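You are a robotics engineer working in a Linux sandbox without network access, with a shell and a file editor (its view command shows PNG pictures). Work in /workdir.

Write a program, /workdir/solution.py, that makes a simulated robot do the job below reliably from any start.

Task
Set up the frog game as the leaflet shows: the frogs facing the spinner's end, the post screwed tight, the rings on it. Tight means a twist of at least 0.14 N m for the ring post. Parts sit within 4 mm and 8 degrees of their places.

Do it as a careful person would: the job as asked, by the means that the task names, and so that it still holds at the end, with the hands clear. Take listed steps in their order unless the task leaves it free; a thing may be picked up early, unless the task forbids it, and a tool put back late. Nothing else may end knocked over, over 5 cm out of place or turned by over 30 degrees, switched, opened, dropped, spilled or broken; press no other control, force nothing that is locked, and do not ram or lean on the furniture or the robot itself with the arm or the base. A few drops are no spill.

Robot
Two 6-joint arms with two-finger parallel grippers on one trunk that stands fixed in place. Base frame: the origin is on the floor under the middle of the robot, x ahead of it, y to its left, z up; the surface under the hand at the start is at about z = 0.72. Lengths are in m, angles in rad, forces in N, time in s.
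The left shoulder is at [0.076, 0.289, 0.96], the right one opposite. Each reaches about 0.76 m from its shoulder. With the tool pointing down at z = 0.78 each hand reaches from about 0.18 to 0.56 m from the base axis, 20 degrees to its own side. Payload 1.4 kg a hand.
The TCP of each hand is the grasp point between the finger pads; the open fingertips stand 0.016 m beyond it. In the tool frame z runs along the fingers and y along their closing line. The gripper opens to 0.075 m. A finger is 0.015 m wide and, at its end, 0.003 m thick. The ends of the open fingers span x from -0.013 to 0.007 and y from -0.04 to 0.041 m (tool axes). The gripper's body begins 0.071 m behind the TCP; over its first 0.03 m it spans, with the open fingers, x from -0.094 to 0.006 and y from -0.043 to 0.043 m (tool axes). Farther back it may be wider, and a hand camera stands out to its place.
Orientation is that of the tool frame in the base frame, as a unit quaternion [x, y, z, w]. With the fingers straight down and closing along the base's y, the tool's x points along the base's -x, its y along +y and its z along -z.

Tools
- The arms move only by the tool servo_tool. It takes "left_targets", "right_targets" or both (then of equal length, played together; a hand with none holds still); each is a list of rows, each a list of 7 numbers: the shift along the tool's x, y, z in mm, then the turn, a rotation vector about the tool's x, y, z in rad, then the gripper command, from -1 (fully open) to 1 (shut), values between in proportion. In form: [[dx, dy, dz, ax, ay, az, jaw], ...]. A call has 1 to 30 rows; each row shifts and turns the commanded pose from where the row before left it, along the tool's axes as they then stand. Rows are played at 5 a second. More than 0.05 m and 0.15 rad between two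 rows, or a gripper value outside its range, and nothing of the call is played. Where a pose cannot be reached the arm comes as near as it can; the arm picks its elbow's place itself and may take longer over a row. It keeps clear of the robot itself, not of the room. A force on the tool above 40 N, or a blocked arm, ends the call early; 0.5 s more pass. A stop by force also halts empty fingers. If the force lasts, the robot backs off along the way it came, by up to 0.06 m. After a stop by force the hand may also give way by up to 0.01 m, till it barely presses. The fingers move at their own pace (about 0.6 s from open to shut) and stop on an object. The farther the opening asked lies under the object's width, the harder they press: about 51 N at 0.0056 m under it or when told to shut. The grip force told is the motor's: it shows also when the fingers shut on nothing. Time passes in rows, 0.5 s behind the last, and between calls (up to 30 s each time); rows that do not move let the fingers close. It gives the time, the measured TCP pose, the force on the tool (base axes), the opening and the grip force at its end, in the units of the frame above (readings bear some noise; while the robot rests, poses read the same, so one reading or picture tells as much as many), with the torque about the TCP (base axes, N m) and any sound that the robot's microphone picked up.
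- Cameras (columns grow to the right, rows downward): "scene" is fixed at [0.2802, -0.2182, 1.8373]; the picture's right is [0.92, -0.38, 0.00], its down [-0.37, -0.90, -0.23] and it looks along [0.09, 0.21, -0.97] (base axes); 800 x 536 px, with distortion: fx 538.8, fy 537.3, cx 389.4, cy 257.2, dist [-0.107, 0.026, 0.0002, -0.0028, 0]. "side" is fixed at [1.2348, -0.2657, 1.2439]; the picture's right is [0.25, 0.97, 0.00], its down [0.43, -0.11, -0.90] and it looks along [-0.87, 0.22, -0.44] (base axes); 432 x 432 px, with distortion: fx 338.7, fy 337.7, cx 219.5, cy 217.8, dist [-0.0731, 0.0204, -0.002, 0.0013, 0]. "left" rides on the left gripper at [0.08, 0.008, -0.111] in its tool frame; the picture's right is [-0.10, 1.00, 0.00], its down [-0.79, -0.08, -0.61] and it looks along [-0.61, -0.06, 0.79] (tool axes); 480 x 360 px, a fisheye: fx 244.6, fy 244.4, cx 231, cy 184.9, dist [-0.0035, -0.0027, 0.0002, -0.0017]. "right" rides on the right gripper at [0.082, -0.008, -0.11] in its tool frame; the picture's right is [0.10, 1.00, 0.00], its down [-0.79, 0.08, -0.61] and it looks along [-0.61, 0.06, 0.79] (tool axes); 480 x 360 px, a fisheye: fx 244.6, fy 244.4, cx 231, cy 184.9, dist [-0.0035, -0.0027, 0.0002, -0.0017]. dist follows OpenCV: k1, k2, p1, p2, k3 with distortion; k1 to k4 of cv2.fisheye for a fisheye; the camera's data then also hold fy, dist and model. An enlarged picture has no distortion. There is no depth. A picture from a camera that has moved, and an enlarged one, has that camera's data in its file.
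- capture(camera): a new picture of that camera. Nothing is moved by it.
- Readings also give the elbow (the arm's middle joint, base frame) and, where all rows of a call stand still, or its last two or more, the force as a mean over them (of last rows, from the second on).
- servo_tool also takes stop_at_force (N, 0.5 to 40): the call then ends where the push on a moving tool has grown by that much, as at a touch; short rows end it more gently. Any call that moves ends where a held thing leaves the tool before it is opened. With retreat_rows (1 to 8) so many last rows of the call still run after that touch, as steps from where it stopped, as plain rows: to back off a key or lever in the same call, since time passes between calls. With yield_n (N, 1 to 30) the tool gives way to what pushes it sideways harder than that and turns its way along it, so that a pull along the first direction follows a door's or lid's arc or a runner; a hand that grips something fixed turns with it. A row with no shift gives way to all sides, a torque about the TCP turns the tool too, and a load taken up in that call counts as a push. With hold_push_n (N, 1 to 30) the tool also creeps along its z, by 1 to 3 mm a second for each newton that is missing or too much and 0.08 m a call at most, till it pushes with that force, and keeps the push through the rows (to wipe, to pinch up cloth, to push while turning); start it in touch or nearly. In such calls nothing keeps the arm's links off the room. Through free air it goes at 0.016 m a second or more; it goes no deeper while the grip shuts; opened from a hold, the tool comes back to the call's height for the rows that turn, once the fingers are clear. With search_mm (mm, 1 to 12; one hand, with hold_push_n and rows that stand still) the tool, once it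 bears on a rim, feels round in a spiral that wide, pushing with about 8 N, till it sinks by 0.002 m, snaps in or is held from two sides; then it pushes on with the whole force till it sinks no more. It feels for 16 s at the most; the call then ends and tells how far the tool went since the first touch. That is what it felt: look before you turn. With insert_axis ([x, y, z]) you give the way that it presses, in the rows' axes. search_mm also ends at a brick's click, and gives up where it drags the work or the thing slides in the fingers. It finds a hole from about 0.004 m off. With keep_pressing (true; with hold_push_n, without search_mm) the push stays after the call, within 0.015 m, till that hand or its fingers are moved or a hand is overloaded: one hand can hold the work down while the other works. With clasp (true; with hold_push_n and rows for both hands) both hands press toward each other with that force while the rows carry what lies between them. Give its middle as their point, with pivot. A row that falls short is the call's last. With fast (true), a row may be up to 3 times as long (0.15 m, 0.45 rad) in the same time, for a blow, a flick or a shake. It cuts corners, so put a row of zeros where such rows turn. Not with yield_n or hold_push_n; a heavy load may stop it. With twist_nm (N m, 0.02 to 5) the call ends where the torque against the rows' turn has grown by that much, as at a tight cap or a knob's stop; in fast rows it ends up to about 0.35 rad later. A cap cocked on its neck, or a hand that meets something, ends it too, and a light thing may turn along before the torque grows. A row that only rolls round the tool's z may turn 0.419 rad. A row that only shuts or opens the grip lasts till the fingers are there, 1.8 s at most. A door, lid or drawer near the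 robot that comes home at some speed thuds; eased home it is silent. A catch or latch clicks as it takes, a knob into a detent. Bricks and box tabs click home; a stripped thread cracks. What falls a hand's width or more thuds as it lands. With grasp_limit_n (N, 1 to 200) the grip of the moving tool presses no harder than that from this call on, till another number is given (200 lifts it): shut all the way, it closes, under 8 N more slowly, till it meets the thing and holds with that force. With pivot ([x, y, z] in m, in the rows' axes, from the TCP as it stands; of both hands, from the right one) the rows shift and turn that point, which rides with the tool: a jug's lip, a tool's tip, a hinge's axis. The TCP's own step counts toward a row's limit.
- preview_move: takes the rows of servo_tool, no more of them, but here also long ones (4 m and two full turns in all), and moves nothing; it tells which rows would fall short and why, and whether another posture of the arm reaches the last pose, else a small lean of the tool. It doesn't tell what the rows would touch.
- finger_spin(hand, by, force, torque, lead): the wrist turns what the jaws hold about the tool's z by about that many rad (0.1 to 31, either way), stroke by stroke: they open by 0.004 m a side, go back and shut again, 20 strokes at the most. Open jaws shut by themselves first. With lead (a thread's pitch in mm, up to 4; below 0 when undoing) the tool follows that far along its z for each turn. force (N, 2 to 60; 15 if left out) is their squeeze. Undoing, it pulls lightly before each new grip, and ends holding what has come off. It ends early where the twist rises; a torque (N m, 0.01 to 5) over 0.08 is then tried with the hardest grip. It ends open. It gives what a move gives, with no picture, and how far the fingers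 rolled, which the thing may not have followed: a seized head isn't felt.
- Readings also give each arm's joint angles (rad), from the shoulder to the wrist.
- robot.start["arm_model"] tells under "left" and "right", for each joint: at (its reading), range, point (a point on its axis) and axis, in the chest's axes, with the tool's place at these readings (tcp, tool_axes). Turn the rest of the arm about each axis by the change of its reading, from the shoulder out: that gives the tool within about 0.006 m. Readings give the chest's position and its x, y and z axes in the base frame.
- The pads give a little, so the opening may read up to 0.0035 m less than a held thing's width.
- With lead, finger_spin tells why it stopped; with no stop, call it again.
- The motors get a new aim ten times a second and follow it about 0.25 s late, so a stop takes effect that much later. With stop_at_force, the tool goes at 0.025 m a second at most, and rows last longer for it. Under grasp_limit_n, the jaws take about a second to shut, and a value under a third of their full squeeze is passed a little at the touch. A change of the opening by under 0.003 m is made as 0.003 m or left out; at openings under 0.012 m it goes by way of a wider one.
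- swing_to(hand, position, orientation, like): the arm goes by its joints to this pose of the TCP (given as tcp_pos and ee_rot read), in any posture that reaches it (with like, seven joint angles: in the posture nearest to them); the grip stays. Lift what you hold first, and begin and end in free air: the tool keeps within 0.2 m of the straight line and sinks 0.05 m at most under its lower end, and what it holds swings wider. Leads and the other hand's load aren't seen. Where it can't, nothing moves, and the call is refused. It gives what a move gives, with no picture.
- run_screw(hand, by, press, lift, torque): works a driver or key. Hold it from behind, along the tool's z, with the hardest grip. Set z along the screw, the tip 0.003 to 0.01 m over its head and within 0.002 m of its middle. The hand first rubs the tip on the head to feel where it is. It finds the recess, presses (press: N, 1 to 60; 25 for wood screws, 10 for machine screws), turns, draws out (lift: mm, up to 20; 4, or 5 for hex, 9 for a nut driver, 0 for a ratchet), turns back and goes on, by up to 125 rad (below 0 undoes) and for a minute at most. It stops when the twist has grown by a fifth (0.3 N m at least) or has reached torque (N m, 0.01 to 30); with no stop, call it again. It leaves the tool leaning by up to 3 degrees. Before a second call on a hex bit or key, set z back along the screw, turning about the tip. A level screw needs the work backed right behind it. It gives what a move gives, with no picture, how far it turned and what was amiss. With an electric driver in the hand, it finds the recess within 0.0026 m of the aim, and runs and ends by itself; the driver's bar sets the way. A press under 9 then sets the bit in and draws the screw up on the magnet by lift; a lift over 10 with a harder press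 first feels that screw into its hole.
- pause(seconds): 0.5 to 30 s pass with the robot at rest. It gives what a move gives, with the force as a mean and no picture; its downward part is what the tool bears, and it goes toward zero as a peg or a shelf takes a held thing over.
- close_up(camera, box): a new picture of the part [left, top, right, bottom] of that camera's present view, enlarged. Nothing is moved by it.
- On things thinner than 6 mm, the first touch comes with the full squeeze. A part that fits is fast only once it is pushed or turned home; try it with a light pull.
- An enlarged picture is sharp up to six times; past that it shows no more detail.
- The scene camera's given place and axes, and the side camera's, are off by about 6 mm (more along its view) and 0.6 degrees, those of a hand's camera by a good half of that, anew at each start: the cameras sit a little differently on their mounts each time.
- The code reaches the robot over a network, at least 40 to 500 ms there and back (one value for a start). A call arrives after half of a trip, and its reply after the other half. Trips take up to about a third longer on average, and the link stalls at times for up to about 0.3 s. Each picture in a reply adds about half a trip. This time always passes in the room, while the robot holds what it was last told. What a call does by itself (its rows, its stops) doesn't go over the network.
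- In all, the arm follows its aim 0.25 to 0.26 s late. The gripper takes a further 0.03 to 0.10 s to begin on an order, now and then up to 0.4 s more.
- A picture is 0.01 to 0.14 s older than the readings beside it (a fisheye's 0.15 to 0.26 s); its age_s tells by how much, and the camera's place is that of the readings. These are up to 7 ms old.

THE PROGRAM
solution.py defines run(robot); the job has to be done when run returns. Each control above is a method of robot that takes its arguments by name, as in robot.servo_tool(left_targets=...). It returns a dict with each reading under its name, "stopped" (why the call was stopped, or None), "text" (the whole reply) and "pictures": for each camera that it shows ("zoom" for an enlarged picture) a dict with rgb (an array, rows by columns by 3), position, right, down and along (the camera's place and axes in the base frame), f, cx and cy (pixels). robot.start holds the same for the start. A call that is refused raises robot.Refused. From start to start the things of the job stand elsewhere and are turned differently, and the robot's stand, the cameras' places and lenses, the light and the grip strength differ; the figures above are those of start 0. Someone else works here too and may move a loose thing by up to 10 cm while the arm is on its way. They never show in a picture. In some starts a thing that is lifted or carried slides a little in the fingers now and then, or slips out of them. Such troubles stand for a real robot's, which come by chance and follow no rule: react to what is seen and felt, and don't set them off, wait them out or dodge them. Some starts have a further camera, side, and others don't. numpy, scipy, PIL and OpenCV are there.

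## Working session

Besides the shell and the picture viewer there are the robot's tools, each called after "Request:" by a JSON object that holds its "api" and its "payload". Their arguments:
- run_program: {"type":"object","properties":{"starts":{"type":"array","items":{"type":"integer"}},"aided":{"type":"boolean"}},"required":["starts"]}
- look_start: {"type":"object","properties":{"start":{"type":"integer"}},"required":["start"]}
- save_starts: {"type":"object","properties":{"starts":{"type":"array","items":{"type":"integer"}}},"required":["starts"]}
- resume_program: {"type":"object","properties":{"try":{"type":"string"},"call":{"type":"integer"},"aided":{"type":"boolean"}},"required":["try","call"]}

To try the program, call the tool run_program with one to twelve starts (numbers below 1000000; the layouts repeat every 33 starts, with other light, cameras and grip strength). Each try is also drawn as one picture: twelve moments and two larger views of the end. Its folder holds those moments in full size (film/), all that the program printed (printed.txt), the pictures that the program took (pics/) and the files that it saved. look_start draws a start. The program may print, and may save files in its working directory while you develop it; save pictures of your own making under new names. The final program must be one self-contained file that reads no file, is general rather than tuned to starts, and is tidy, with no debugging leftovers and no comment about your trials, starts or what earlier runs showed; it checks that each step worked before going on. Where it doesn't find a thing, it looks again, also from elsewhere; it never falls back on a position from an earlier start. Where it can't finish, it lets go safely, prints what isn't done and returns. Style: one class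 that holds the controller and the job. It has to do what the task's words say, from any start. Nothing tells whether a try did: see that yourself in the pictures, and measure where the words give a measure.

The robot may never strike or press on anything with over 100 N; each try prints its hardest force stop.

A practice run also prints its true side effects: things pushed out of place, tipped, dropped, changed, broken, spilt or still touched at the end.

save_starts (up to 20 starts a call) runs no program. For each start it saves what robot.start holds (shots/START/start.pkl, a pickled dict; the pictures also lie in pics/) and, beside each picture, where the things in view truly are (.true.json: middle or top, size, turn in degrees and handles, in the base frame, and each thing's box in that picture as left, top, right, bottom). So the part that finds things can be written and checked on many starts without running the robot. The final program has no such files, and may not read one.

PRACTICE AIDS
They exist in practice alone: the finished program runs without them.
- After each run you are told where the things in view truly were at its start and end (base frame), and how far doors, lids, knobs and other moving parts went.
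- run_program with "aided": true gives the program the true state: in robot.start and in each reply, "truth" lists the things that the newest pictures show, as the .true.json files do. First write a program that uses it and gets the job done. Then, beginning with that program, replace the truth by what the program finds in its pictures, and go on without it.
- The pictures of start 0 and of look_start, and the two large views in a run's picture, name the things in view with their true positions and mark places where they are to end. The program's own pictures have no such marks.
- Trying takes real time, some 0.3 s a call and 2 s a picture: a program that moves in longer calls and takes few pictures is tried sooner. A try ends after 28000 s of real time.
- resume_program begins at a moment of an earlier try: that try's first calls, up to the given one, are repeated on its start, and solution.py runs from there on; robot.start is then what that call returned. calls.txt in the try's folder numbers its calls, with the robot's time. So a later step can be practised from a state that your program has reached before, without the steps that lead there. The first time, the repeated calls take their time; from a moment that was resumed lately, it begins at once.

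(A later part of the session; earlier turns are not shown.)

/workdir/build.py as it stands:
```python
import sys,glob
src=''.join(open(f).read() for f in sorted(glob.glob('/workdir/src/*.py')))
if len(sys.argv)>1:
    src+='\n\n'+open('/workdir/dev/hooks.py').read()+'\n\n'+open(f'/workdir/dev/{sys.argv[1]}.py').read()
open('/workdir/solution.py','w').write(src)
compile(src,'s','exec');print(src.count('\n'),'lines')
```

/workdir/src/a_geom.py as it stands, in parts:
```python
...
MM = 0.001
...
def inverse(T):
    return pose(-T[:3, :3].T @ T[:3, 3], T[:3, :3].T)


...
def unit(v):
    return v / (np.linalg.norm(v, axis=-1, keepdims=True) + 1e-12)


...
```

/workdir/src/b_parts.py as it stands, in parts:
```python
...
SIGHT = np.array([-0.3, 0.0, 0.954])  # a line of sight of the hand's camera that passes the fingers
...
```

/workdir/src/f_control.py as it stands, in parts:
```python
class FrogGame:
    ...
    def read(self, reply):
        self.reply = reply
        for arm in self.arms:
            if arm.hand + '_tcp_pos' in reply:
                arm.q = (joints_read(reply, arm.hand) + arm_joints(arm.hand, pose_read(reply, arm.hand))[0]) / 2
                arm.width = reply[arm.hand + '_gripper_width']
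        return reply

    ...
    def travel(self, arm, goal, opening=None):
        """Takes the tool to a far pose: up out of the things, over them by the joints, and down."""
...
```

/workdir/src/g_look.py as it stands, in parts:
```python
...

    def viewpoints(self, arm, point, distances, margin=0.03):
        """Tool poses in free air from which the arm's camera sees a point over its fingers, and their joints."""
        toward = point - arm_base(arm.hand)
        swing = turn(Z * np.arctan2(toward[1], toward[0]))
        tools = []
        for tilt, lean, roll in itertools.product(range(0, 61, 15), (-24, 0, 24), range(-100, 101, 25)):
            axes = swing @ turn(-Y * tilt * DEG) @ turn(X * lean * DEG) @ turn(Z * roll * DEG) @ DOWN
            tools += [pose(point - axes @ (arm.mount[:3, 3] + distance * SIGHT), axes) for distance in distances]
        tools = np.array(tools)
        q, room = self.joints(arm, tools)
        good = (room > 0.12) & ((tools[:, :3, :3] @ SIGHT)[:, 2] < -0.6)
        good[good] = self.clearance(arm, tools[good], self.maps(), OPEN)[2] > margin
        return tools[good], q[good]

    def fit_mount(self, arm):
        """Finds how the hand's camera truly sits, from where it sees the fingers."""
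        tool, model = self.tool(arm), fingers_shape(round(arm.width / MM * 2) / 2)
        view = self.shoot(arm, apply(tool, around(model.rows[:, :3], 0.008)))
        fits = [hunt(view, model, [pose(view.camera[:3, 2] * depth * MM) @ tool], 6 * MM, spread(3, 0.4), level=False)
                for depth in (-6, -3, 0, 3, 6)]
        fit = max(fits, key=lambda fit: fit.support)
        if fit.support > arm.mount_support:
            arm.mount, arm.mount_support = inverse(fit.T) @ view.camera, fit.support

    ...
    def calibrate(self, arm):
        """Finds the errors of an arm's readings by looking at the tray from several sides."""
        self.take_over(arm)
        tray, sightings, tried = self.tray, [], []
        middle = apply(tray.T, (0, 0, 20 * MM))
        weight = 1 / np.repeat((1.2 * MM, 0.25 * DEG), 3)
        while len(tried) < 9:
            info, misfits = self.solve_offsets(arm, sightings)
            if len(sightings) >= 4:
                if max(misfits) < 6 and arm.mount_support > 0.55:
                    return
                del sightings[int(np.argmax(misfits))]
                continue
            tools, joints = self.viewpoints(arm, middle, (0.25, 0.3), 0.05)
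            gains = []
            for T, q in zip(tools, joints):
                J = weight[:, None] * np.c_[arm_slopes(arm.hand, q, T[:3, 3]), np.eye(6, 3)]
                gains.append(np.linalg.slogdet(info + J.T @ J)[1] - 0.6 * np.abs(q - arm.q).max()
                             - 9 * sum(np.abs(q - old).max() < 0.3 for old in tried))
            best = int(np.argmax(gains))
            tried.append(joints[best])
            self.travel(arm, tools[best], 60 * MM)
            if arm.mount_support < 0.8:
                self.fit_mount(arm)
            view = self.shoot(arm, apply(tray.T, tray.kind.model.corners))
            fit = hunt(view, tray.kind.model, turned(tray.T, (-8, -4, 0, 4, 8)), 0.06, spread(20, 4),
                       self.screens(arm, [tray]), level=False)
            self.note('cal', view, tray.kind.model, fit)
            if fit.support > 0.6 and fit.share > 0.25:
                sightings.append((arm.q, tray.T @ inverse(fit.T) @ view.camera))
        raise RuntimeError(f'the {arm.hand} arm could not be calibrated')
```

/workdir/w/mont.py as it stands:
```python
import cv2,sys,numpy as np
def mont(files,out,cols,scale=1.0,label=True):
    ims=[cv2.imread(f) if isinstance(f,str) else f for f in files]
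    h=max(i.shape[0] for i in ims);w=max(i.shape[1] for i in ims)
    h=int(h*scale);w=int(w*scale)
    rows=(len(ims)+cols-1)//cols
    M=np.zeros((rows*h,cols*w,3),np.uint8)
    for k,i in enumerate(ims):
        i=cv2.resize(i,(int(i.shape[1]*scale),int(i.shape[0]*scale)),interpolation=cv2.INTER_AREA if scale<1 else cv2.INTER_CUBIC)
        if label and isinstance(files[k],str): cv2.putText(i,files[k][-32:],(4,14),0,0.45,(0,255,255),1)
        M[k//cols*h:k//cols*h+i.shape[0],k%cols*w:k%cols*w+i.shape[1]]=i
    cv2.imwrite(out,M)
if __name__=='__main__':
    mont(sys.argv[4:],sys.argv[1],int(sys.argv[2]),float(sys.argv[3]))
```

View /workdir/w/o.png

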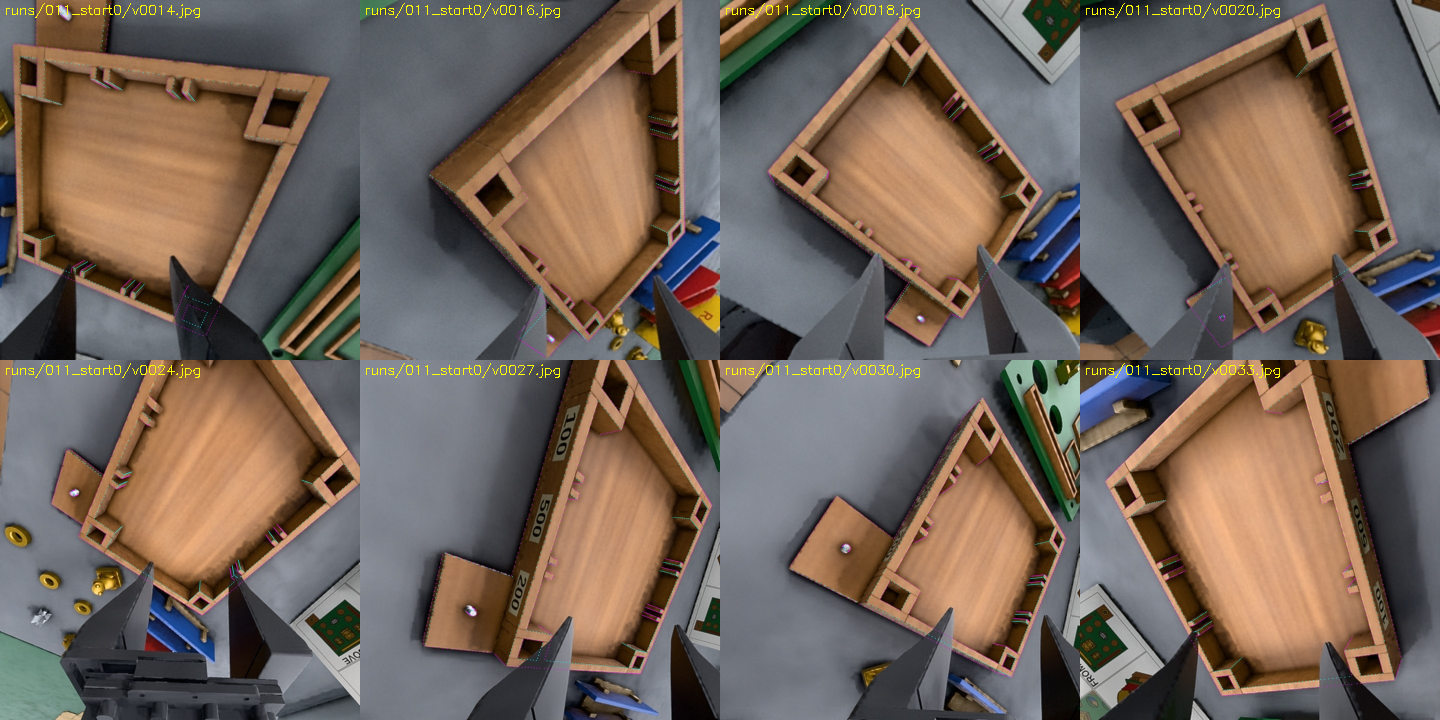

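```bash
cd /workdir; python3 - <<'E'
p='/workdir/src/g_look.py'
s=open(p).read()
s=s.replace('''    def viewpoints(self, arm, point, distances, margin=0.03):
        """Tool poses in free air from which the arm's camera sees a point over its fingers, and their joints."""''','''    def viewpoints(self, arm, point, distances, margin=0.03, sight=SIGHT):
        """Tool poses in free air from which a line of sight of the arm's camera meets a point, and their joints."""''')
s=s.replace("distance * SIGHT","distance * sight").replace("@ SIGHT)[:, 2]","@ sight)[:, 2]")
s=s.replace('''            tools, joints = self.viewpoints(arm, middle, (0.25, 0.3), 0.05)
''','''            for_mount = bool(sightings) and arm.mount_support < 0.85
            if for_mount:
                tools, joints = self.viewpoints(arm, middle - 12 * MM * Z, (0.23, 0.26), sight=unit(-arm.mount[:3, 3]))
            else:
                tools, joints = self.viewpoints(arm, middle, (0.25, 0.3), 0.05)
''')
s=s.replace('''            self.travel(arm, tools[best], 60 * MM)
            if arm.mount_support < 0.8:
''','''            self.travel(arm, tools[best], 52 * MM)
            if for_mount:
''')
s=s.replace('''        if fit.support > arm.mount_support:''','''        self.note('mount', view, model, fit, at=(inverse(fit.T) @ view.camera)[:3, 3] / MM)
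        if fit.support > arm.mount_support:''')
s=s.replace('''            if len(sightings) >= 4:
''','''            if len(sightings) >= 4:
                self.note('misfits', m=np.array(misfits))
''')
open(p,'w').write(s)
E
python3 build.py p2
```

```text
1181 lines
```

Request:
{"api": "run_program", "payload": {"starts": [1,2,3,4,5,6,7,8,9,10,11]}}

```text
start 1: the program ran to its end; ended at 22 s after 11 calls; force stops 0; side effects: none; picture: runs/012_start1/film.png
truly, at the start (base frame, m): green game deck middle [0.506, 0.348, 0.76], turned -82.0 degrees; blue lane divider middle [0.601, -0.109, 0.748], turned -5.0 degrees; red side board middle [0.595, -0.185, 0.763], turned -5.0 degrees; blue lane divider middle [0.598, -0.147, 0.748], turned -5.0 degrees; red side board middle [0.591, -0.223, 0.763], turned -5.0 degrees; yellow back board middle [0.588, -0.261, 0.783], turned -5.0 degrees; game leg middle [0.283, 0.402, 0.77], turned -92.0 degrees; game leg middle [0.282, 0.35, 0.77], turned -92.0 degrees; game leg middle [0.28, 0.298, 0.77], turned -92.0 degrees; game leg middle [0.279, 0.246, 0.77], turned -92.0 degrees; large brass frog middle [0.308, -0.32, 0.749], turned -48.0 degrees; small brass frog middle [0.353, -0.15, 0.742], turned 170.0 degrees; small brass frog middle [0.291, -0.396, 0.742], turned 120.0 degrees; paddle spinner middle [0.404, -0.356, 0.73], turned -172.0 degrees; brass throwing ring middle [0.449, -0.219, 0.724], turned -43.0 degrees; brass throwing ring middle [0.498, -0.402, 0.724], turned -103.0 degrees
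truly, at the end (base frame, m): green game deck middle [0.506, 0.348, 0.76], turned -82.0 degrees; blue lane divider middle [0.601, -0.109, 0.748], turned -5.0 degrees; red side board middle [0.595, -0.185, 0.763], turned -5.0 degrees; blue lane divider middle [0.598, -0.147, 0.748], turned -5.0 degrees; red side board middle [0.591, -0.223, 0.763], turned -5.0 degrees; yellow back board middle [0.588, -0.261, 0.783], turned -5.0 degrees; game leg middle [0.283, 0.402, 0.77], turned -92.0 degrees; game leg middle [0.282, 0.35, 0.77], turned -92.0 degrees; game leg middle [0.28, 0.298, 0.77], turned -92.0 degrees; game leg middle [0.279, 0.246, 0.77], turned -92.0 degrees; large brass frog middle [0.308, -0.32, 0.749], turned -48.0 degrees; small brass frog middle [0.353, -0.15, 0.742], turned 170.0 degrees; small brass frog middle [0.291, -0.396, 0.742], turned 120.0 degrees; paddle spinner middle [0.404, -0.356, 0.73], turned -172.0 degrees; brass throwing ring middle [0.449, -0.219, 0.724], turned -43.0 degrees; brass throwing ring middle [0.498, -0.402, 0.724], turned -103.0 degrees

start 2: the program ran to its end; ended at 19 s after 11 calls; force stops 0; side effects: none; picture: runs/012_start2/film.png
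truly, at the start (base frame, m): green game deck middle [0.556, 0.415, 0.76], turned -95.0 degrees; blue lane divider middle [0.637, -0.052, 0.748], turned 1.0 degrees; red side board middle [0.639, -0.128, 0.763], turned 1.0 degrees; blue lane divider middle [0.638, -0.09, 0.748], turned 1.0 degrees; red side board middle [0.639, -0.166, 0.763], turned 1.0 degrees; yellow back board middle [0.64, -0.204, 0.783], turned 1.0 degrees; game leg middle [0.393, 0.411, 0.77], turned -105.0 degrees; game leg middle [0.379, 0.361, 0.77], turned -105.0 degrees; game leg middle [0.366, 0.311, 0.77], turned -105.0 degrees; game leg middle [0.352, 0.26, 0.77], turned -105.0 degrees; large brass frog middle [0.506, -0.147, 0.749], turned -78.0 degrees; small brass frog middle [0.32, 0.114, 0.742], turned 3.0 degrees; small brass frog middle [0.586, -0.335, 0.742], turned -114.0 degrees; paddle spinner middle [0.415, -0.1, 0.73], turned -135.0 degrees; brass throwing ring middle [0.473, -0.321, 0.724], turned -88.0 degrees; brass throwing ring middle [0.393, -0.247, 0.724], turned 172.0 degrees
truly, at the end (base frame, m): green game deck middle [0.556, 0.415, 0.76], turned -95.0 degrees; blue lane divider middle [0.637, -0.052, 0.748], turned 1.0 degrees; red side board middle [0.639, -0.128, 0.763], turned 1.0 degrees; blue lane divider middle [0.638, -0.09, 0.748], turned 1.0 degrees; red side board middle [0.639, -0.166, 0.763], turned 1.0 degrees; yellow back board middle [0.64, -0.204, 0.783], turned 1.0 degrees; game leg middle [0.393, 0.411, 0.77], turned -105.0 degrees; game leg middle [0.379, 0.361, 0.77], turned -105.0 degrees; game leg middle [0.366, 0.311, 0.77], turned -105.0 degrees; game leg middle [0.352, 0.26, 0.77], turned -105.0 degrees; large brass frog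 middle [0.506, -0.147, 0.749], turned -78.0 degrees; small brass frog middle [0.32, 0.114, 0.742], turned 3.0 degrees; small brass frog middle [0.586, -0.335, 0.742], turned -114.0 degrees; paddle spinner middle [0.415, -0.1, 0.73], turned -135.0 degrees; brass throwing ring middle [0.473, -0.321, 0.724], turned -88.0 degrees; brass throwing ring middle [0.393, -0.247, 0.724], turned 172.0 degrees

start 3: the program ran to its end; ended at 16 s after 11 calls; force stops 0; side effects: none; picture: runs/012_start3/film.png
truly, at the start (base frame, m): green game deck middle [0.452, 0.384, 0.76], turned -99.0 degrees; blue lane divider middle [0.487, -0.08, 0.748], turned 4.0 degrees; red side board middle [0.492, -0.155, 0.763], turned 4.0 degrees; blue lane divider middle [0.489, -0.117, 0.748], turned 4.0 degrees; red side board middle [0.495, -0.193, 0.763], turned 4.0 degrees; yellow back board middle [0.498, -0.231, 0.783], turned 4.0 degrees; game leg middle [0.266, 0.443, 0.77], turned -98.0 degrees; game leg middle [0.259, 0.392, 0.77], turned -98.0 degrees; game leg middle [0.252, 0.34, 0.77], turned -98.0 degrees; game leg middle [0.244, 0.289, 0.77], turned -98.0 degrees; large brass frog middle [0.477, -0.378, 0.749], turned -111.0 degrees; small brass frog middle [0.216, -0.114, 0.742], turned 173.0 degrees; small brass frog middle [0.306, -0.124, 0.742], turned 2.0 degrees; paddle spinner middle [0.373, -0.371, 0.73], turned -75.0 degrees; brass throwing ring middle [0.207, 0.018, 0.724], turned -178.0 degrees; brass throwing ring middle [0.43, -0.289, 0.724], turned 41.0 degrees
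truly, at the end (base frame, m): green game deck middle [0.452, 0.384, 0.76], turned -99.0 degrees; blue lane divider middle [0.487, -0.08, 0.748], turned 4.0 degrees; red side board middle [0.492, -0.155, 0.763], turned 4.0 degrees; blue lane divider middle [0.489, -0.117, 0.748], turned 4.0 degrees; red side board middle [0.495, -0.193, 0.763], turned 4.0 degrees; yellow back board middle [0.498, -0.231, 0.783], turned 4.0 degrees; game leg middle [0.266, 0.443, 0.77], turned -98.0 degrees; game leg middle [0.259, 0.392, 0.77], turned -98.0 degrees; game leg middle [0.252, 0.34, 0.77], turned -98.0 degrees; game leg middle [0.244, 0.289, 0.77], turned -98.0 degrees; large brass frog middle [0.477, -0.378, 0.749], turned -111.0 degrees; small brass frog middle [0.216, -0.114, 0.742], turned 173.0 degrees; small brass frog middle [0.306, -0.124, 0.742], turned 2.0 degrees; paddle spinner middle [0.373, -0.371, 0.73], turned -75.0 degrees; brass throwing ring middle [0.207, 0.018, 0.724], turned -178.0 degrees; brass throwing ring middle [0.43, -0.289, 0.724], turned 41.0 degrees

start 4: the program ran to its end; ended at 22 s after 11 calls; force stops 0; side effects: none; picture: runs/012_start4/film.png
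truly, at the start (base frame, m): green game deck middle [0.541, 0.416, 0.76], turned -86.0 degrees; blue lane divider middle [0.63, -0.091, 0.748], turned 13.0 degrees; red side board middle [0.647, -0.165, 0.763], turned 13.0 degrees; blue lane divider middle [0.638, -0.128, 0.748], turned 13.0 degrees; red side board middle [0.655, -0.202, 0.763], turned 13.0 degrees; yellow back board middle [0.664, -0.239, 0.783], turned 13.0 degrees; game leg middle [0.378, 0.48, 0.77], turned -93.0 degrees; game leg middle [0.376, 0.428, 0.77], turned -93.0 degrees; game leg middle [0.373, 0.376, 0.77], turned -93.0 degrees; game leg middle [0.371, 0.324, 0.77], turned -93.0 degrees; large brass frog middle [0.483, -0.14, 0.749], turned 7.0 degrees; small brass frog middle [0.605, -0.339, 0.742], turned 101.0 degrees; small brass frog middle [0.517, -0.25, 0.742], turned 94.0 degrees; paddle spinner middle [0.387, -0.366, 0.73], turned 69.0 degrees; brass throwing ring middle [0.378, -0.082, 0.724], turned -94.0 degrees; brass throwing ring middle [0.425, -0.163, 0.724], turned -171.0 degrees
truly, at the end (base frame, m): green game deck middle [0.541, 0.416, 0.76], turned -86.0 degrees; blue lane divider middle [0.63, -0.091, 0.748], turned 13.0 degrees; red side board middle [0.647, -0.165, 0.763], turned 13.0 degrees; blue lane divider middle [0.638, -0.128, 0.748], turned 13.0 degrees; red side board middle [0.655, -0.202, 0.763], turned 13.0 degrees; yellow back board middle [0.664, -0.239, 0.783], turned 13.0 degrees; game leg middle [0.378, 0.48, 0.77], turned -93.0 degrees; game leg middle [0.376, 0.428, 0.77], turned -93.0 degrees; game leg middle [0.373, 0.376, 0.77], turned -93.0 degrees; game leg middle [0.371, 0.324, 0.77], turned -93.0 degrees; large brass frog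 middle [0.483, -0.14, 0.749], turned 7.0 degrees; small brass frog middle [0.605, -0.339, 0.742], turned 101.0 degrees; small brass frog middle [0.517, -0.25, 0.742], turned 94.0 degrees; paddle spinner middle [0.387, -0.366, 0.73], turned 69.0 degrees; brass throwing ring middle [0.378, -0.082, 0.724], turned -94.0 degrees; brass throwing ring middle [0.425, -0.163, 0.724], turned -171.0 degrees

start 5: the program crashed; ended at 59 s after 37 calls; force stops 0; side effects: none; picture: runs/012_start5/film.png
truly, at the start (base frame, m): green game deck middle [0.56, 0.436, 0.76], turned -93.0 degrees; blue lane divider middle [0.571, -0.006, 0.748], turned 5.0 degrees; red side board middle [0.578, -0.081, 0.763], turned 5.0 degrees; blue lane divider middle [0.575, -0.043, 0.748], turned 5.0 degrees; red side board middle [0.581, -0.119, 0.763], turned 5.0 degrees; yellow back board middle [0.585, -0.157, 0.783], turned 5.0 degrees; game leg middle [0.373, 0.498, 0.77], turned -83.0 degrees; game leg middle [0.379, 0.446, 0.77], turned -83.0 degrees; game leg middle [0.386, 0.395, 0.77], turned -83.0 degrees; game leg middle [0.392, 0.343, 0.77], turned -83.0 degrees; large brass frog middle [0.434, -0.2, 0.749], turned 140.0 degrees; small brass frog middle [0.347, -0.316, 0.742], turned 122.0 degrees; small brass frog middle [0.411, -0.305, 0.742], turned -144.0 degrees; paddle spinner middle [0.519, -0.272, 0.73], turned 117.0 degrees; brass throwing ring middle [0.345, -0.019, 0.724], turned -176.0 degrees; brass throwing ring middle [0.4, -0.107, 0.724], turned -82.0 degrees
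truly, at the end (base frame, m): green game deck middle [0.56, 0.436, 0.76], turned -93.0 degrees; blue lane divider middle [0.571, -0.006, 0.748], turned 5.0 degrees; red side board middle [0.578, -0.081, 0.763], turned 5.0 degrees; blue lane divider middle [0.575, -0.043, 0.748], turned 5.0 degrees; red side board middle [0.581, -0.119, 0.763], turned 5.0 degrees; yellow back board middle [0.585, -0.157, 0.783], turned 5.0 degrees; game leg middle [0.373, 0.498, 0.77], turned -83.0 degrees; game leg middle [0.379, 0.446, 0.77], turned -83.0 degrees; game leg middle [0.386, 0.395, 0.77], turned -83.0 degrees; game leg middle [0.392, 0.343, 0.77], turned -83.0 degrees; large brass frog middle [0.434, -0.2, 0.749], turned 140.0 degrees; small brass frog middle [0.347, -0.316, 0.742], turned 122.0 degrees; small brass frog middle [0.411, -0.305, 0.742], turned -144.0 degrees; paddle spinner middle [0.519, -0.272, 0.73], turned 117.0 degrees; brass throwing ring middle [0.345, -0.019, 0.724], turned -176.0 degrees; brass throwing ring middle [0.4, -0.107, 0.724], turned -82.0 degrees
Traceback (most recent call last):
  File "solution.py", line 1180, in run
    g.calibrate(a);print(a.hand,a.offsets/DEG,a.base/MM,a.mount[:3,3]/MM,a.mount_support)
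    ~~~~~~~~~~~^^^
  File "solution.py", line 1126, in calibrate
    raise RuntimeError(f'the {arm.hand} arm could not be calibrated')
RuntimeError: the left arm could not be calibrated

start 6: the program ran to its end; ended at 18 s after 11 calls; force stops 0; side effects: none; picture: runs/012_start6/film.png
truly, at the start (base frame, m): green game deck middle [0.549, 0.32, 0.76], turned -96.0 degrees; blue lane divider middle [0.614, -0.192, 0.748], turned -20.0 degrees; red side board middle [0.589, -0.264, 0.763], turned -20.0 degrees; blue lane divider middle [0.602, -0.228, 0.748], turned -20.0 degrees; red side board middle [0.576, -0.299, 0.763], turned -20.0 degrees; yellow back board middle [0.563, -0.335, 0.783], turned -20.0 degrees; game leg middle [0.388, 0.37, 0.77], turned -90.0 degrees; game leg middle [0.387, 0.318, 0.77], turned -90.0 degrees; game leg middle [0.387, 0.266, 0.77], turned -90.0 degrees; game leg middle [0.386, 0.214, 0.77], turned -90.0 degrees; large brass frog middle [0.358, -0.167, 0.749], turned -111.0 degrees; small brass frog middle [0.675, -0.05, 0.742], turned -72.0 degrees; small brass frog middle [0.316, -0.088, 0.742], turned -98.0 degrees; paddle spinner middle [0.362, -0.335, 0.73], turned -115.0 degrees; brass throwing ring middle [0.552, -0.45, 0.724], turned 99.0 degrees; brass throwing ring middle [0.333, -0.231, 0.724], turned -101.0 degrees
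truly, at the end (base frame, m): green game deck middle [0.549, 0.32, 0.76], turned -96.0 degrees; blue lane divider middle [0.614, -0.192, 0.748], turned -20.0 degrees; red side board middle [0.589, -0.264, 0.763], turned -20.0 degrees; blue lane divider middle [0.602, -0.228, 0.748], turned -20.0 degrees; red side board middle [0.576, -0.299, 0.763], turned -20.0 degrees; yellow back board middle [0.563, -0.335, 0.783], turned -20.0 degrees; game leg middle [0.388, 0.37, 0.77], turned -90.0 degrees; game leg middle [0.387, 0.318, 0.77], turned -90.0 degrees; game leg middle [0.387, 0.266, 0.77], turned -90.0 degrees; game leg middle [0.386, 0.214, 0.77], turned -90.0 degrees; large brass frog middle [0.358, -0.167, 0.749], turned -111.0 degrees; small brass frog middle [0.675, -0.05, 0.742], turned -72.0 degrees; small brass frog middle [0.316, -0.088, 0.742], turned -98.0 degrees; paddle spinner middle [0.362, -0.335, 0.73], turned -115.0 degrees; brass throwing ring middle [0.552, -0.45, 0.724], turned 99.0 degrees; brass throwing ring middle [0.333, -0.231, 0.724], turned -101.0 degrees

start 7: the program ran to its end; ended at 21 s after 11 calls; force stops 0; side effects: none; picture: runs/012_start7/film.png
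truly, at the start (base frame, m): green game deck middle [0.532, 0.475, 0.76], turned -95.0 degrees; blue lane divider middle [0.606, -0.028, 0.748], turned 3.0 degrees; red side board middle [0.609, -0.104, 0.763], turned 3.0 degrees; blue lane divider middle [0.608, -0.066, 0.748], turned 3.0 degrees; red side board middle [0.611, -0.142, 0.763], turned 3.0 degrees; yellow back board middle [0.613, -0.18, 0.783], turned 3.0 degrees; game leg middle [0.372, 0.518, 0.77], turned -89.0 degrees; game leg middle [0.372, 0.466, 0.77], turned -89.0 degrees; game leg middle [0.373, 0.414, 0.77], turned -89.0 degrees; game leg middle [0.373, 0.362, 0.77], turned -89.0 degrees; large brass frog middle [0.382, -0.033, 0.749], turned -131.0 degrees; small brass frog middle [0.459, -0.25, 0.742], turned 21.0 degrees; small brass frog middle [0.394, -0.17, 0.742], turned -29.0 degrees; paddle spinner middle [0.575, -0.262, 0.73], turned 8.0 degrees; brass throwing ring middle [0.399, -0.107, 0.724], turned -111.0 degrees; brass throwing ring middle [0.394, -0.254, 0.724], turned -123.0 degrees
truly, at the end (base frame, m): green game deck middle [0.532, 0.475, 0.76], turned -95.0 degrees; blue lane divider middle [0.606, -0.028, 0.748], turned 3.0 degrees; red side board middle [0.609, -0.104, 0.763], turned 3.0 degrees; blue lane divider middle [0.608, -0.066, 0.748], turned 3.0 degrees; red side board middle [0.611, -0.142, 0.763], turned 3.0 degrees; yellow back board middle [0.613, -0.18, 0.783], turned 3.0 degrees; game leg middle [0.372, 0.518, 0.77], turned -89.0 degrees; game leg middle [0.372, 0.466, 0.77], turned -89.0 degrees; game leg middle [0.373, 0.414, 0.77], turned -89.0 degrees; game leg middle [0.373, 0.362, 0.77], turned -89.0 degrees; large brass frog middle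 [0.382, -0.033, 0.749], turned -131.0 degrees; small brass frog middle [0.459, -0.25, 0.742], turned 21.0 degrees; small brass frog middle [0.394, -0.17, 0.742], turned -29.0 degrees; paddle spinner middle [0.575, -0.262, 0.73], turned 8.0 degrees; brass throwing ring middle [0.399, -0.107, 0.724], turned -111.0 degrees; brass throwing ring middle [0.394, -0.254, 0.724], turned -123.0 degrees

start 8: the program ran to its end; ended at 16 s after 11 calls; force stops 0; side effects: none; picture: runs/012_start8/film.png
truly, at the start (base frame, m): green game deck middle [0.495, 0.414, 0.76], turned -101.0 degrees; blue lane divider middle [0.484, -0.061, 0.748], turned 4.0 degrees; red side board middle [0.49, -0.137, 0.763], turned 4.0 degrees; blue lane divider middle [0.487, -0.099, 0.748], turned 4.0 degrees; red side board middle [0.492, -0.175, 0.763], turned 4.0 degrees; yellow back board middle [0.495, -0.213, 0.783], turned 4.0 degrees; game leg middle [0.329, 0.481, 0.77], turned -87.0 degrees; game leg middle [0.332, 0.429, 0.77], turned -87.0 degrees; game leg middle [0.334, 0.377, 0.77], turned -87.0 degrees; game leg middle [0.337, 0.325, 0.77], turned -87.0 degrees; large brass frog middle [0.358, -0.268, 0.749], turned -66.0 degrees; small brass frog middle [0.437, -0.305, 0.742], turned 81.0 degrees; small brass frog middle [0.361, -0.165, 0.742], turned -161.0 degrees; paddle spinner middle [0.284, -0.32, 0.73], turned -77.0 degrees; brass throwing ring middle [0.27, 0.207, 0.724], turned 18.0 degrees; brass throwing ring middle [0.334, -0.072, 0.724], turned -114.0 degrees
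truly, at the end (base frame, m): green game deck middle [0.495, 0.414, 0.76], turned -101.0 degrees; blue lane divider middle [0.484, -0.061, 0.748], turned 4.0 degrees; red side board middle [0.49, -0.137, 0.763], turned 4.0 degrees; blue lane divider middle [0.487, -0.099, 0.748], turned 4.0 degrees; red side board middle [0.492, -0.175, 0.763], turned 4.0 degrees; yellow back board middle [0.495, -0.213, 0.783], turned 4.0 degrees; game leg middle [0.329, 0.481, 0.77], turned -87.0 degrees; game leg middle [0.332, 0.429, 0.77], turned -87.0 degrees; game leg middle [0.334, 0.377, 0.77], turned -87.0 degrees; game leg middle [0.337, 0.325, 0.77], turned -87.0 degrees; large brass frog middle [0.358, -0.268, 0.749], turned -66.0 degrees; small brass frog middle [0.437, -0.305, 0.742], turned 81.0 degrees; small brass frog middle [0.361, -0.165, 0.742], turned -161.0 degrees; paddle spinner middle [0.284, -0.32, 0.73], turned -77.0 degrees; brass throwing ring middle [0.27, 0.207, 0.724], turned 18.0 degrees; brass throwing ring middle [0.334, -0.072, 0.724], turned -114.0 degrees

start 9: the program ran to its end; ended at 21 s after 11 calls; force stops 0; side effects: none; picture: runs/012_start9/film.png
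truly, at the start (base frame, m): green game deck middle [0.49, 0.29, 0.76], turned -80.0 degrees; blue lane divider middle [0.568, -0.201, 0.748], turned -10.0 degrees; red side board middle [0.555, -0.276, 0.763], turned -10.0 degrees; blue lane divider middle [0.562, -0.239, 0.748], turned -10.0 degrees; red side board middle [0.548, -0.314, 0.763], turned -10.0 degrees; yellow back board middle [0.542, -0.351, 0.783], turned -10.0 degrees; game leg middle [0.28, 0.35, 0.77], turned -90.0 degrees; game leg middle [0.28, 0.298, 0.77], turned -90.0 degrees; game leg middle [0.28, 0.246, 0.77], turned -90.0 degrees; game leg middle [0.28, 0.194, 0.77], turned -90.0 degrees; large brass frog middle [0.609, -0.108, 0.749], turned -70.0 degrees; small brass frog middle [0.375, -0.294, 0.742], turned 119.0 degrees; small brass frog middle [0.296, -0.326, 0.742], turned 72.0 degrees; paddle spinner middle [0.341, -0.221, 0.73], turned 139.0 degrees; brass throwing ring middle [0.427, -0.168, 0.724], turned -126.0 degrees; brass throwing ring middle [0.56, -0.431, 0.724], turned 6.0 degrees
truly, at the end (base frame, m): green game deck middle [0.49, 0.29, 0.76], turned -80.0 degrees; blue lane divider middle [0.568, -0.201, 0.748], turned -10.0 degrees; red side board middle [0.555, -0.276, 0.763], turned -10.0 degrees; blue lane divider middle [0.562, -0.239, 0.748], turned -10.0 degrees; red side board middle [0.548, -0.314, 0.763], turned -10.0 degrees; yellow back board middle [0.542, -0.351, 0.783], turned -10.0 degrees; game leg middle [0.28, 0.35, 0.77], turned -90.0 degrees; game leg middle [0.28, 0.298, 0.77], turned -90.0 degrees; game leg middle [0.28, 0.246, 0.77], turned -90.0 degrees; game leg middle [0.28, 0.194, 0.77], turned -90.0 degrees; large brass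 frog middle [0.609, -0.108, 0.749], turned -70.0 degrees; small brass frog middle [0.375, -0.294, 0.742], turned 119.0 degrees; small brass frog middle [0.296, -0.326, 0.742], turned 72.0 degrees; paddle spinner middle [0.341, -0.221, 0.73], turned 139.0 degrees; brass throwing ring middle [0.427, -0.168, 0.724], turned -126.0 degrees; brass throwing ring middle [0.56, -0.431, 0.724], turned 6.0 degrees

start 10: the program ran to its end; ended at 16 s after 11 calls; force stops 0; side effects: none; picture: runs/012_start10/film.png
truly, at the start (base frame, m): green game deck middle [0.542, 0.307, 0.76], turned -90.0 degrees; blue lane divider middle [0.574, -0.104, 0.748], turned 0.0 degrees; red side board middle [0.574, -0.18, 0.763], turned 0.0 degrees; blue lane divider middle [0.574, -0.142, 0.748], turned 0.0 degrees; red side board middle [0.574, -0.218, 0.763], turned 0.0 degrees; yellow back board middle [0.575, -0.256, 0.783], turned 0.0 degrees; game leg middle [0.391, 0.366, 0.77], turned -86.0 degrees; game leg middle [0.395, 0.314, 0.77], turned -86.0 degrees; game leg middle [0.399, 0.262, 0.77], turned -86.0 degrees; game leg middle [0.402, 0.21, 0.77], turned -86.0 degrees; large brass frog middle [0.343, -0.375, 0.749], turned 124.0 degrees; small brass frog middle [0.386, -0.213, 0.742], turned -119.0 degrees; small brass frog middle [0.471, -0.36, 0.742], turned -55.0 degrees; paddle spinner middle [0.471, -0.192, 0.73], turned -122.0 degrees; brass throwing ring middle [0.339, -0.117, 0.724], turned -129.0 degrees; brass throwing ring middle [0.325, 0.057, 0.724], turned 88.0 degrees
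truly, at the end (base frame, m): green game deck middle [0.542, 0.307, 0.76], turned -90.0 degrees; blue lane divider middle [0.574, -0.104, 0.748], turned 0.0 degrees; red side board middle [0.574, -0.18, 0.763], turned 0.0 degrees; blue lane divider middle [0.574, -0.142, 0.748], turned 0.0 degrees; red side board middle [0.574, -0.218, 0.763], turned 0.0 degrees; yellow back board middle [0.575, -0.256, 0.783], turned 0.0 degrees; game leg middle [0.391, 0.366, 0.77], turned -86.0 degrees; game leg middle [0.395, 0.314, 0.77], turned -86.0 degrees; game leg middle [0.399, 0.262, 0.77], turned -86.0 degrees; game leg middle [0.402, 0.21, 0.77], turned -86.0 degrees; large brass frog middle [0.343, -0.375, 0.749], turned 124.0 degrees; small brass frog middle [0.386, -0.213, 0.742], turned -119.0 degrees; small brass frog middle [0.471, -0.36, 0.742], turned -55.0 degrees; paddle spinner middle [0.471, -0.192, 0.73], turned -122.0 degrees; brass throwing ring middle [0.339, -0.117, 0.724], turned -129.0 degrees; brass throwing ring middle [0.325, 0.057, 0.724], turned 88.0 degrees

start 11: the program ran to its end; ended at 73 s after 36 calls; force stops 0; side effects: none; picture: runs/012_start11/film.png
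truly, at the start (base frame, m): green game deck middle [0.576, 0.27, 0.76], turned -99.0 degrees; blue lane divider middle [0.665, -0.193, 0.748], turned 17.0 degrees; red side board middle [0.687, -0.266, 0.763], turned 17.0 degrees; blue lane divider middle [0.676, -0.23, 0.748], turned 17.0 degrees; red side board middle [0.698, -0.302, 0.763], turned 17.0 degrees; yellow back board middle [0.709, -0.339, 0.783], turned 17.0 degrees; game leg middle [0.388, 0.377, 0.77], turned -79.0 degrees; game leg middle [0.398, 0.326, 0.77], turned -79.0 degrees; game leg middle [0.408, 0.275, 0.77], turned -79.0 degrees; game leg middle [0.417, 0.224, 0.77], turned -79.0 degrees; large brass frog middle [0.433, -0.199, 0.749], turned 167.0 degrees; small brass frog middle [0.378, -0.396, 0.742], turned -102.0 degrees; small brass frog middle [0.546, -0.374, 0.742], turned -158.0 degrees; paddle spinner middle [0.614, -0.46, 0.73], turned -149.0 degrees; brass throwing ring middle [0.466, -0.266, 0.724], turned -6.0 degrees; brass throwing ring middle [0.43, -0.329, 0.724], turned -168.0 degrees
truly, at the end (base frame, m): green game deck middle [0.576, 0.27, 0.76], turned -99.0 degrees; blue lane divider middle [0.665, -0.193, 0.748], turned 17.0 degrees; red side board middle [0.687, -0.266, 0.763], turned 17.0 degrees; blue lane divider middle [0.676, -0.23, 0.748], turned 17.0 degrees; red side board middle [0.698, -0.302, 0.763], turned 17.0 degrees; yellow back board middle [0.709, -0.339, 0.783], turned 17.0 degrees; game leg middle [0.388, 0.377, 0.77], turned -79.0 degrees; game leg middle [0.398, 0.326, 0.77], turned -79.0 degrees; game leg middle [0.408, 0.275, 0.77], turned -79.0 degrees; game leg middle [0.417, 0.224, 0.77], turned -79.0 degrees; large brass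 frog middle [0.433, -0.199, 0.749], turned 167.0 degrees; small brass frog middle [0.378, -0.396, 0.742], turned -102.0 degrees; small brass frog middle [0.546, -0.374, 0.742], turned -158.0 degrees; paddle spinner middle [0.614, -0.46, 0.73], turned -149.0 degrees; brass throwing ring middle [0.466, -0.266, 0.724], turned -6.0 degrees; brass throwing ring middle [0.43, -0.329, 0.724], turned -168.0 degrees
left [ 0.04  0.42  0.04  1.33 -0.49 -3.01] [19.06 -2.21 -0.29] [  84.24    8.5  -114.65] 0.5718506832969131
right [-0.19 -0.81  0.65 -1.43 -1.56 -2.69] [ 2.48 -0.59 -4.03] [  78.74   -5.13 -105.64] 0.7518186699692275
```

```bash
cd /workdir; cat runs/012_start5/trace.txt runs/012_start11/trace.txt; f=$(grep mount runs/012_start5/trace.txt | head -4| sed 's/\[\([0-9]*\) .*/\1/' | xargs printf 'runs/012_start5/v%04d.jpg '); g=$(grep mount runs/012_start11/trace.txt | sed 's/\[\([0-9]*\) .*/\1/' | head -4|xargs printf 'runs/012_start11/v%04d.jpg '); python3 w/mont.py w/o.png 4 0.6 $f $g
```

```text
[13 24s] cal sup=0.95 n=658 sh=0.78 
[15 27s] mount sup=0.11 n=184 sh=1.00 at=[  81.8     2.17 -113.1 ]
[16 27s] cal sup=0.77 n=626 sh=0.68 
[18 34s] mount sup=0.46 n=184 sh=1.00 at=[  76.7     2.78 -105.97]
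[19 34s] cal sup=0.93 n=775 sh=0.83 
[21 39s] mount sup=0.09 n=184 sh=1.00 at=[  77.62    2.79 -108.01]
[22 39s] cal sup=0.71 n=593 sh=0.65 
[22 39s] misfits m=[1.03 0.58 1.69 1.72]
[24 43s] mount sup=0.07 n=184 sh=1.00 at=[  77.57    2.99 -107.96]
[25 43s] cal sup=0.66 n=644 sh=0.76 
[25 43s] misfits m=[0.76 0.7  1.62 1.43]
[27 47s] mount sup=0.08 n=184 sh=1.00 at=[  77.6     3.3  -107.92]
[28 47s] cal sup=0.74 n=630 sh=0.74 
[28 47s] misfits m=[1.1  0.84 1.15 1.81]
[30 51s] mount sup=0.11 n=184 sh=1.00 at=[  77.5     3.3  -107.94]
[31 51s] cal sup=0.71 n=629 sh=0.69 
[31 51s] misfits m=[1.12 0.92 1.19 1.58]
[33 55s] mount sup=0.18 n=184 sh=1.00 at=[ 84.68   3.41 -96.57]
[34 55s] cal sup=0.73 n=698 sh=0.81 
[34 55s] misfits m=[0.99 0.63 1.29 1.08]
[36 58s] mount sup=0.15 n=184 sh=1.00 at=[  77.54    3.09 -108.08]
[37 58s] cal sup=0.68 n=714 sh=0.76 
[13 25s] cal sup=0.88 n=673 sh=0.78 
[15 29s] mount sup=0.57 n=184 sh=1.00 at=[  84.24    8.5  -114.65]
[16 29s] cal sup=0.74 n=742 sh=0.81 
[18 37s] mount sup=0.23 n=184 sh=1.00 at=[  84.42    7.64 -115.09]
[19 37s] cal sup=0.72 n=607 sh=0.69 
[21 41s] mount sup=0.25 n=184 sh=1.00 at=[  92.19    8.89 -102.96]
[22 41s] cal sup=0.63 n=747 sh=0.83 
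[22 41s] misfits m=[1.24 0.95 0.95 1.12]
[25 55s] cal sup=0.58 n=779 sh=0.90 
[27 58s] cal sup=0.91 n=914 sh=0.97 
[29 62s] mount sup=0.72 n=184 sh=1.00 at=[  78.91   -5.16 -105.7 ]
[30 62s] cal sup=0.72 n=699 sh=0.82 
[32 67s] mount sup=0.61 n=184 sh=1.00 at=[  79.11   -5.01 -105.28]
[33 67s] cal sup=0.87 n=661 sh=0.72 
[35 71s] mount sup=0.75 n=184 sh=1.00 at=[  78.74   -5.13 -105.64]
[36 71s] cal sup=0.74 n=717 sh=0.85 
[36 71s] misfits m=[0.76 0.85 0.89 0.59]
```

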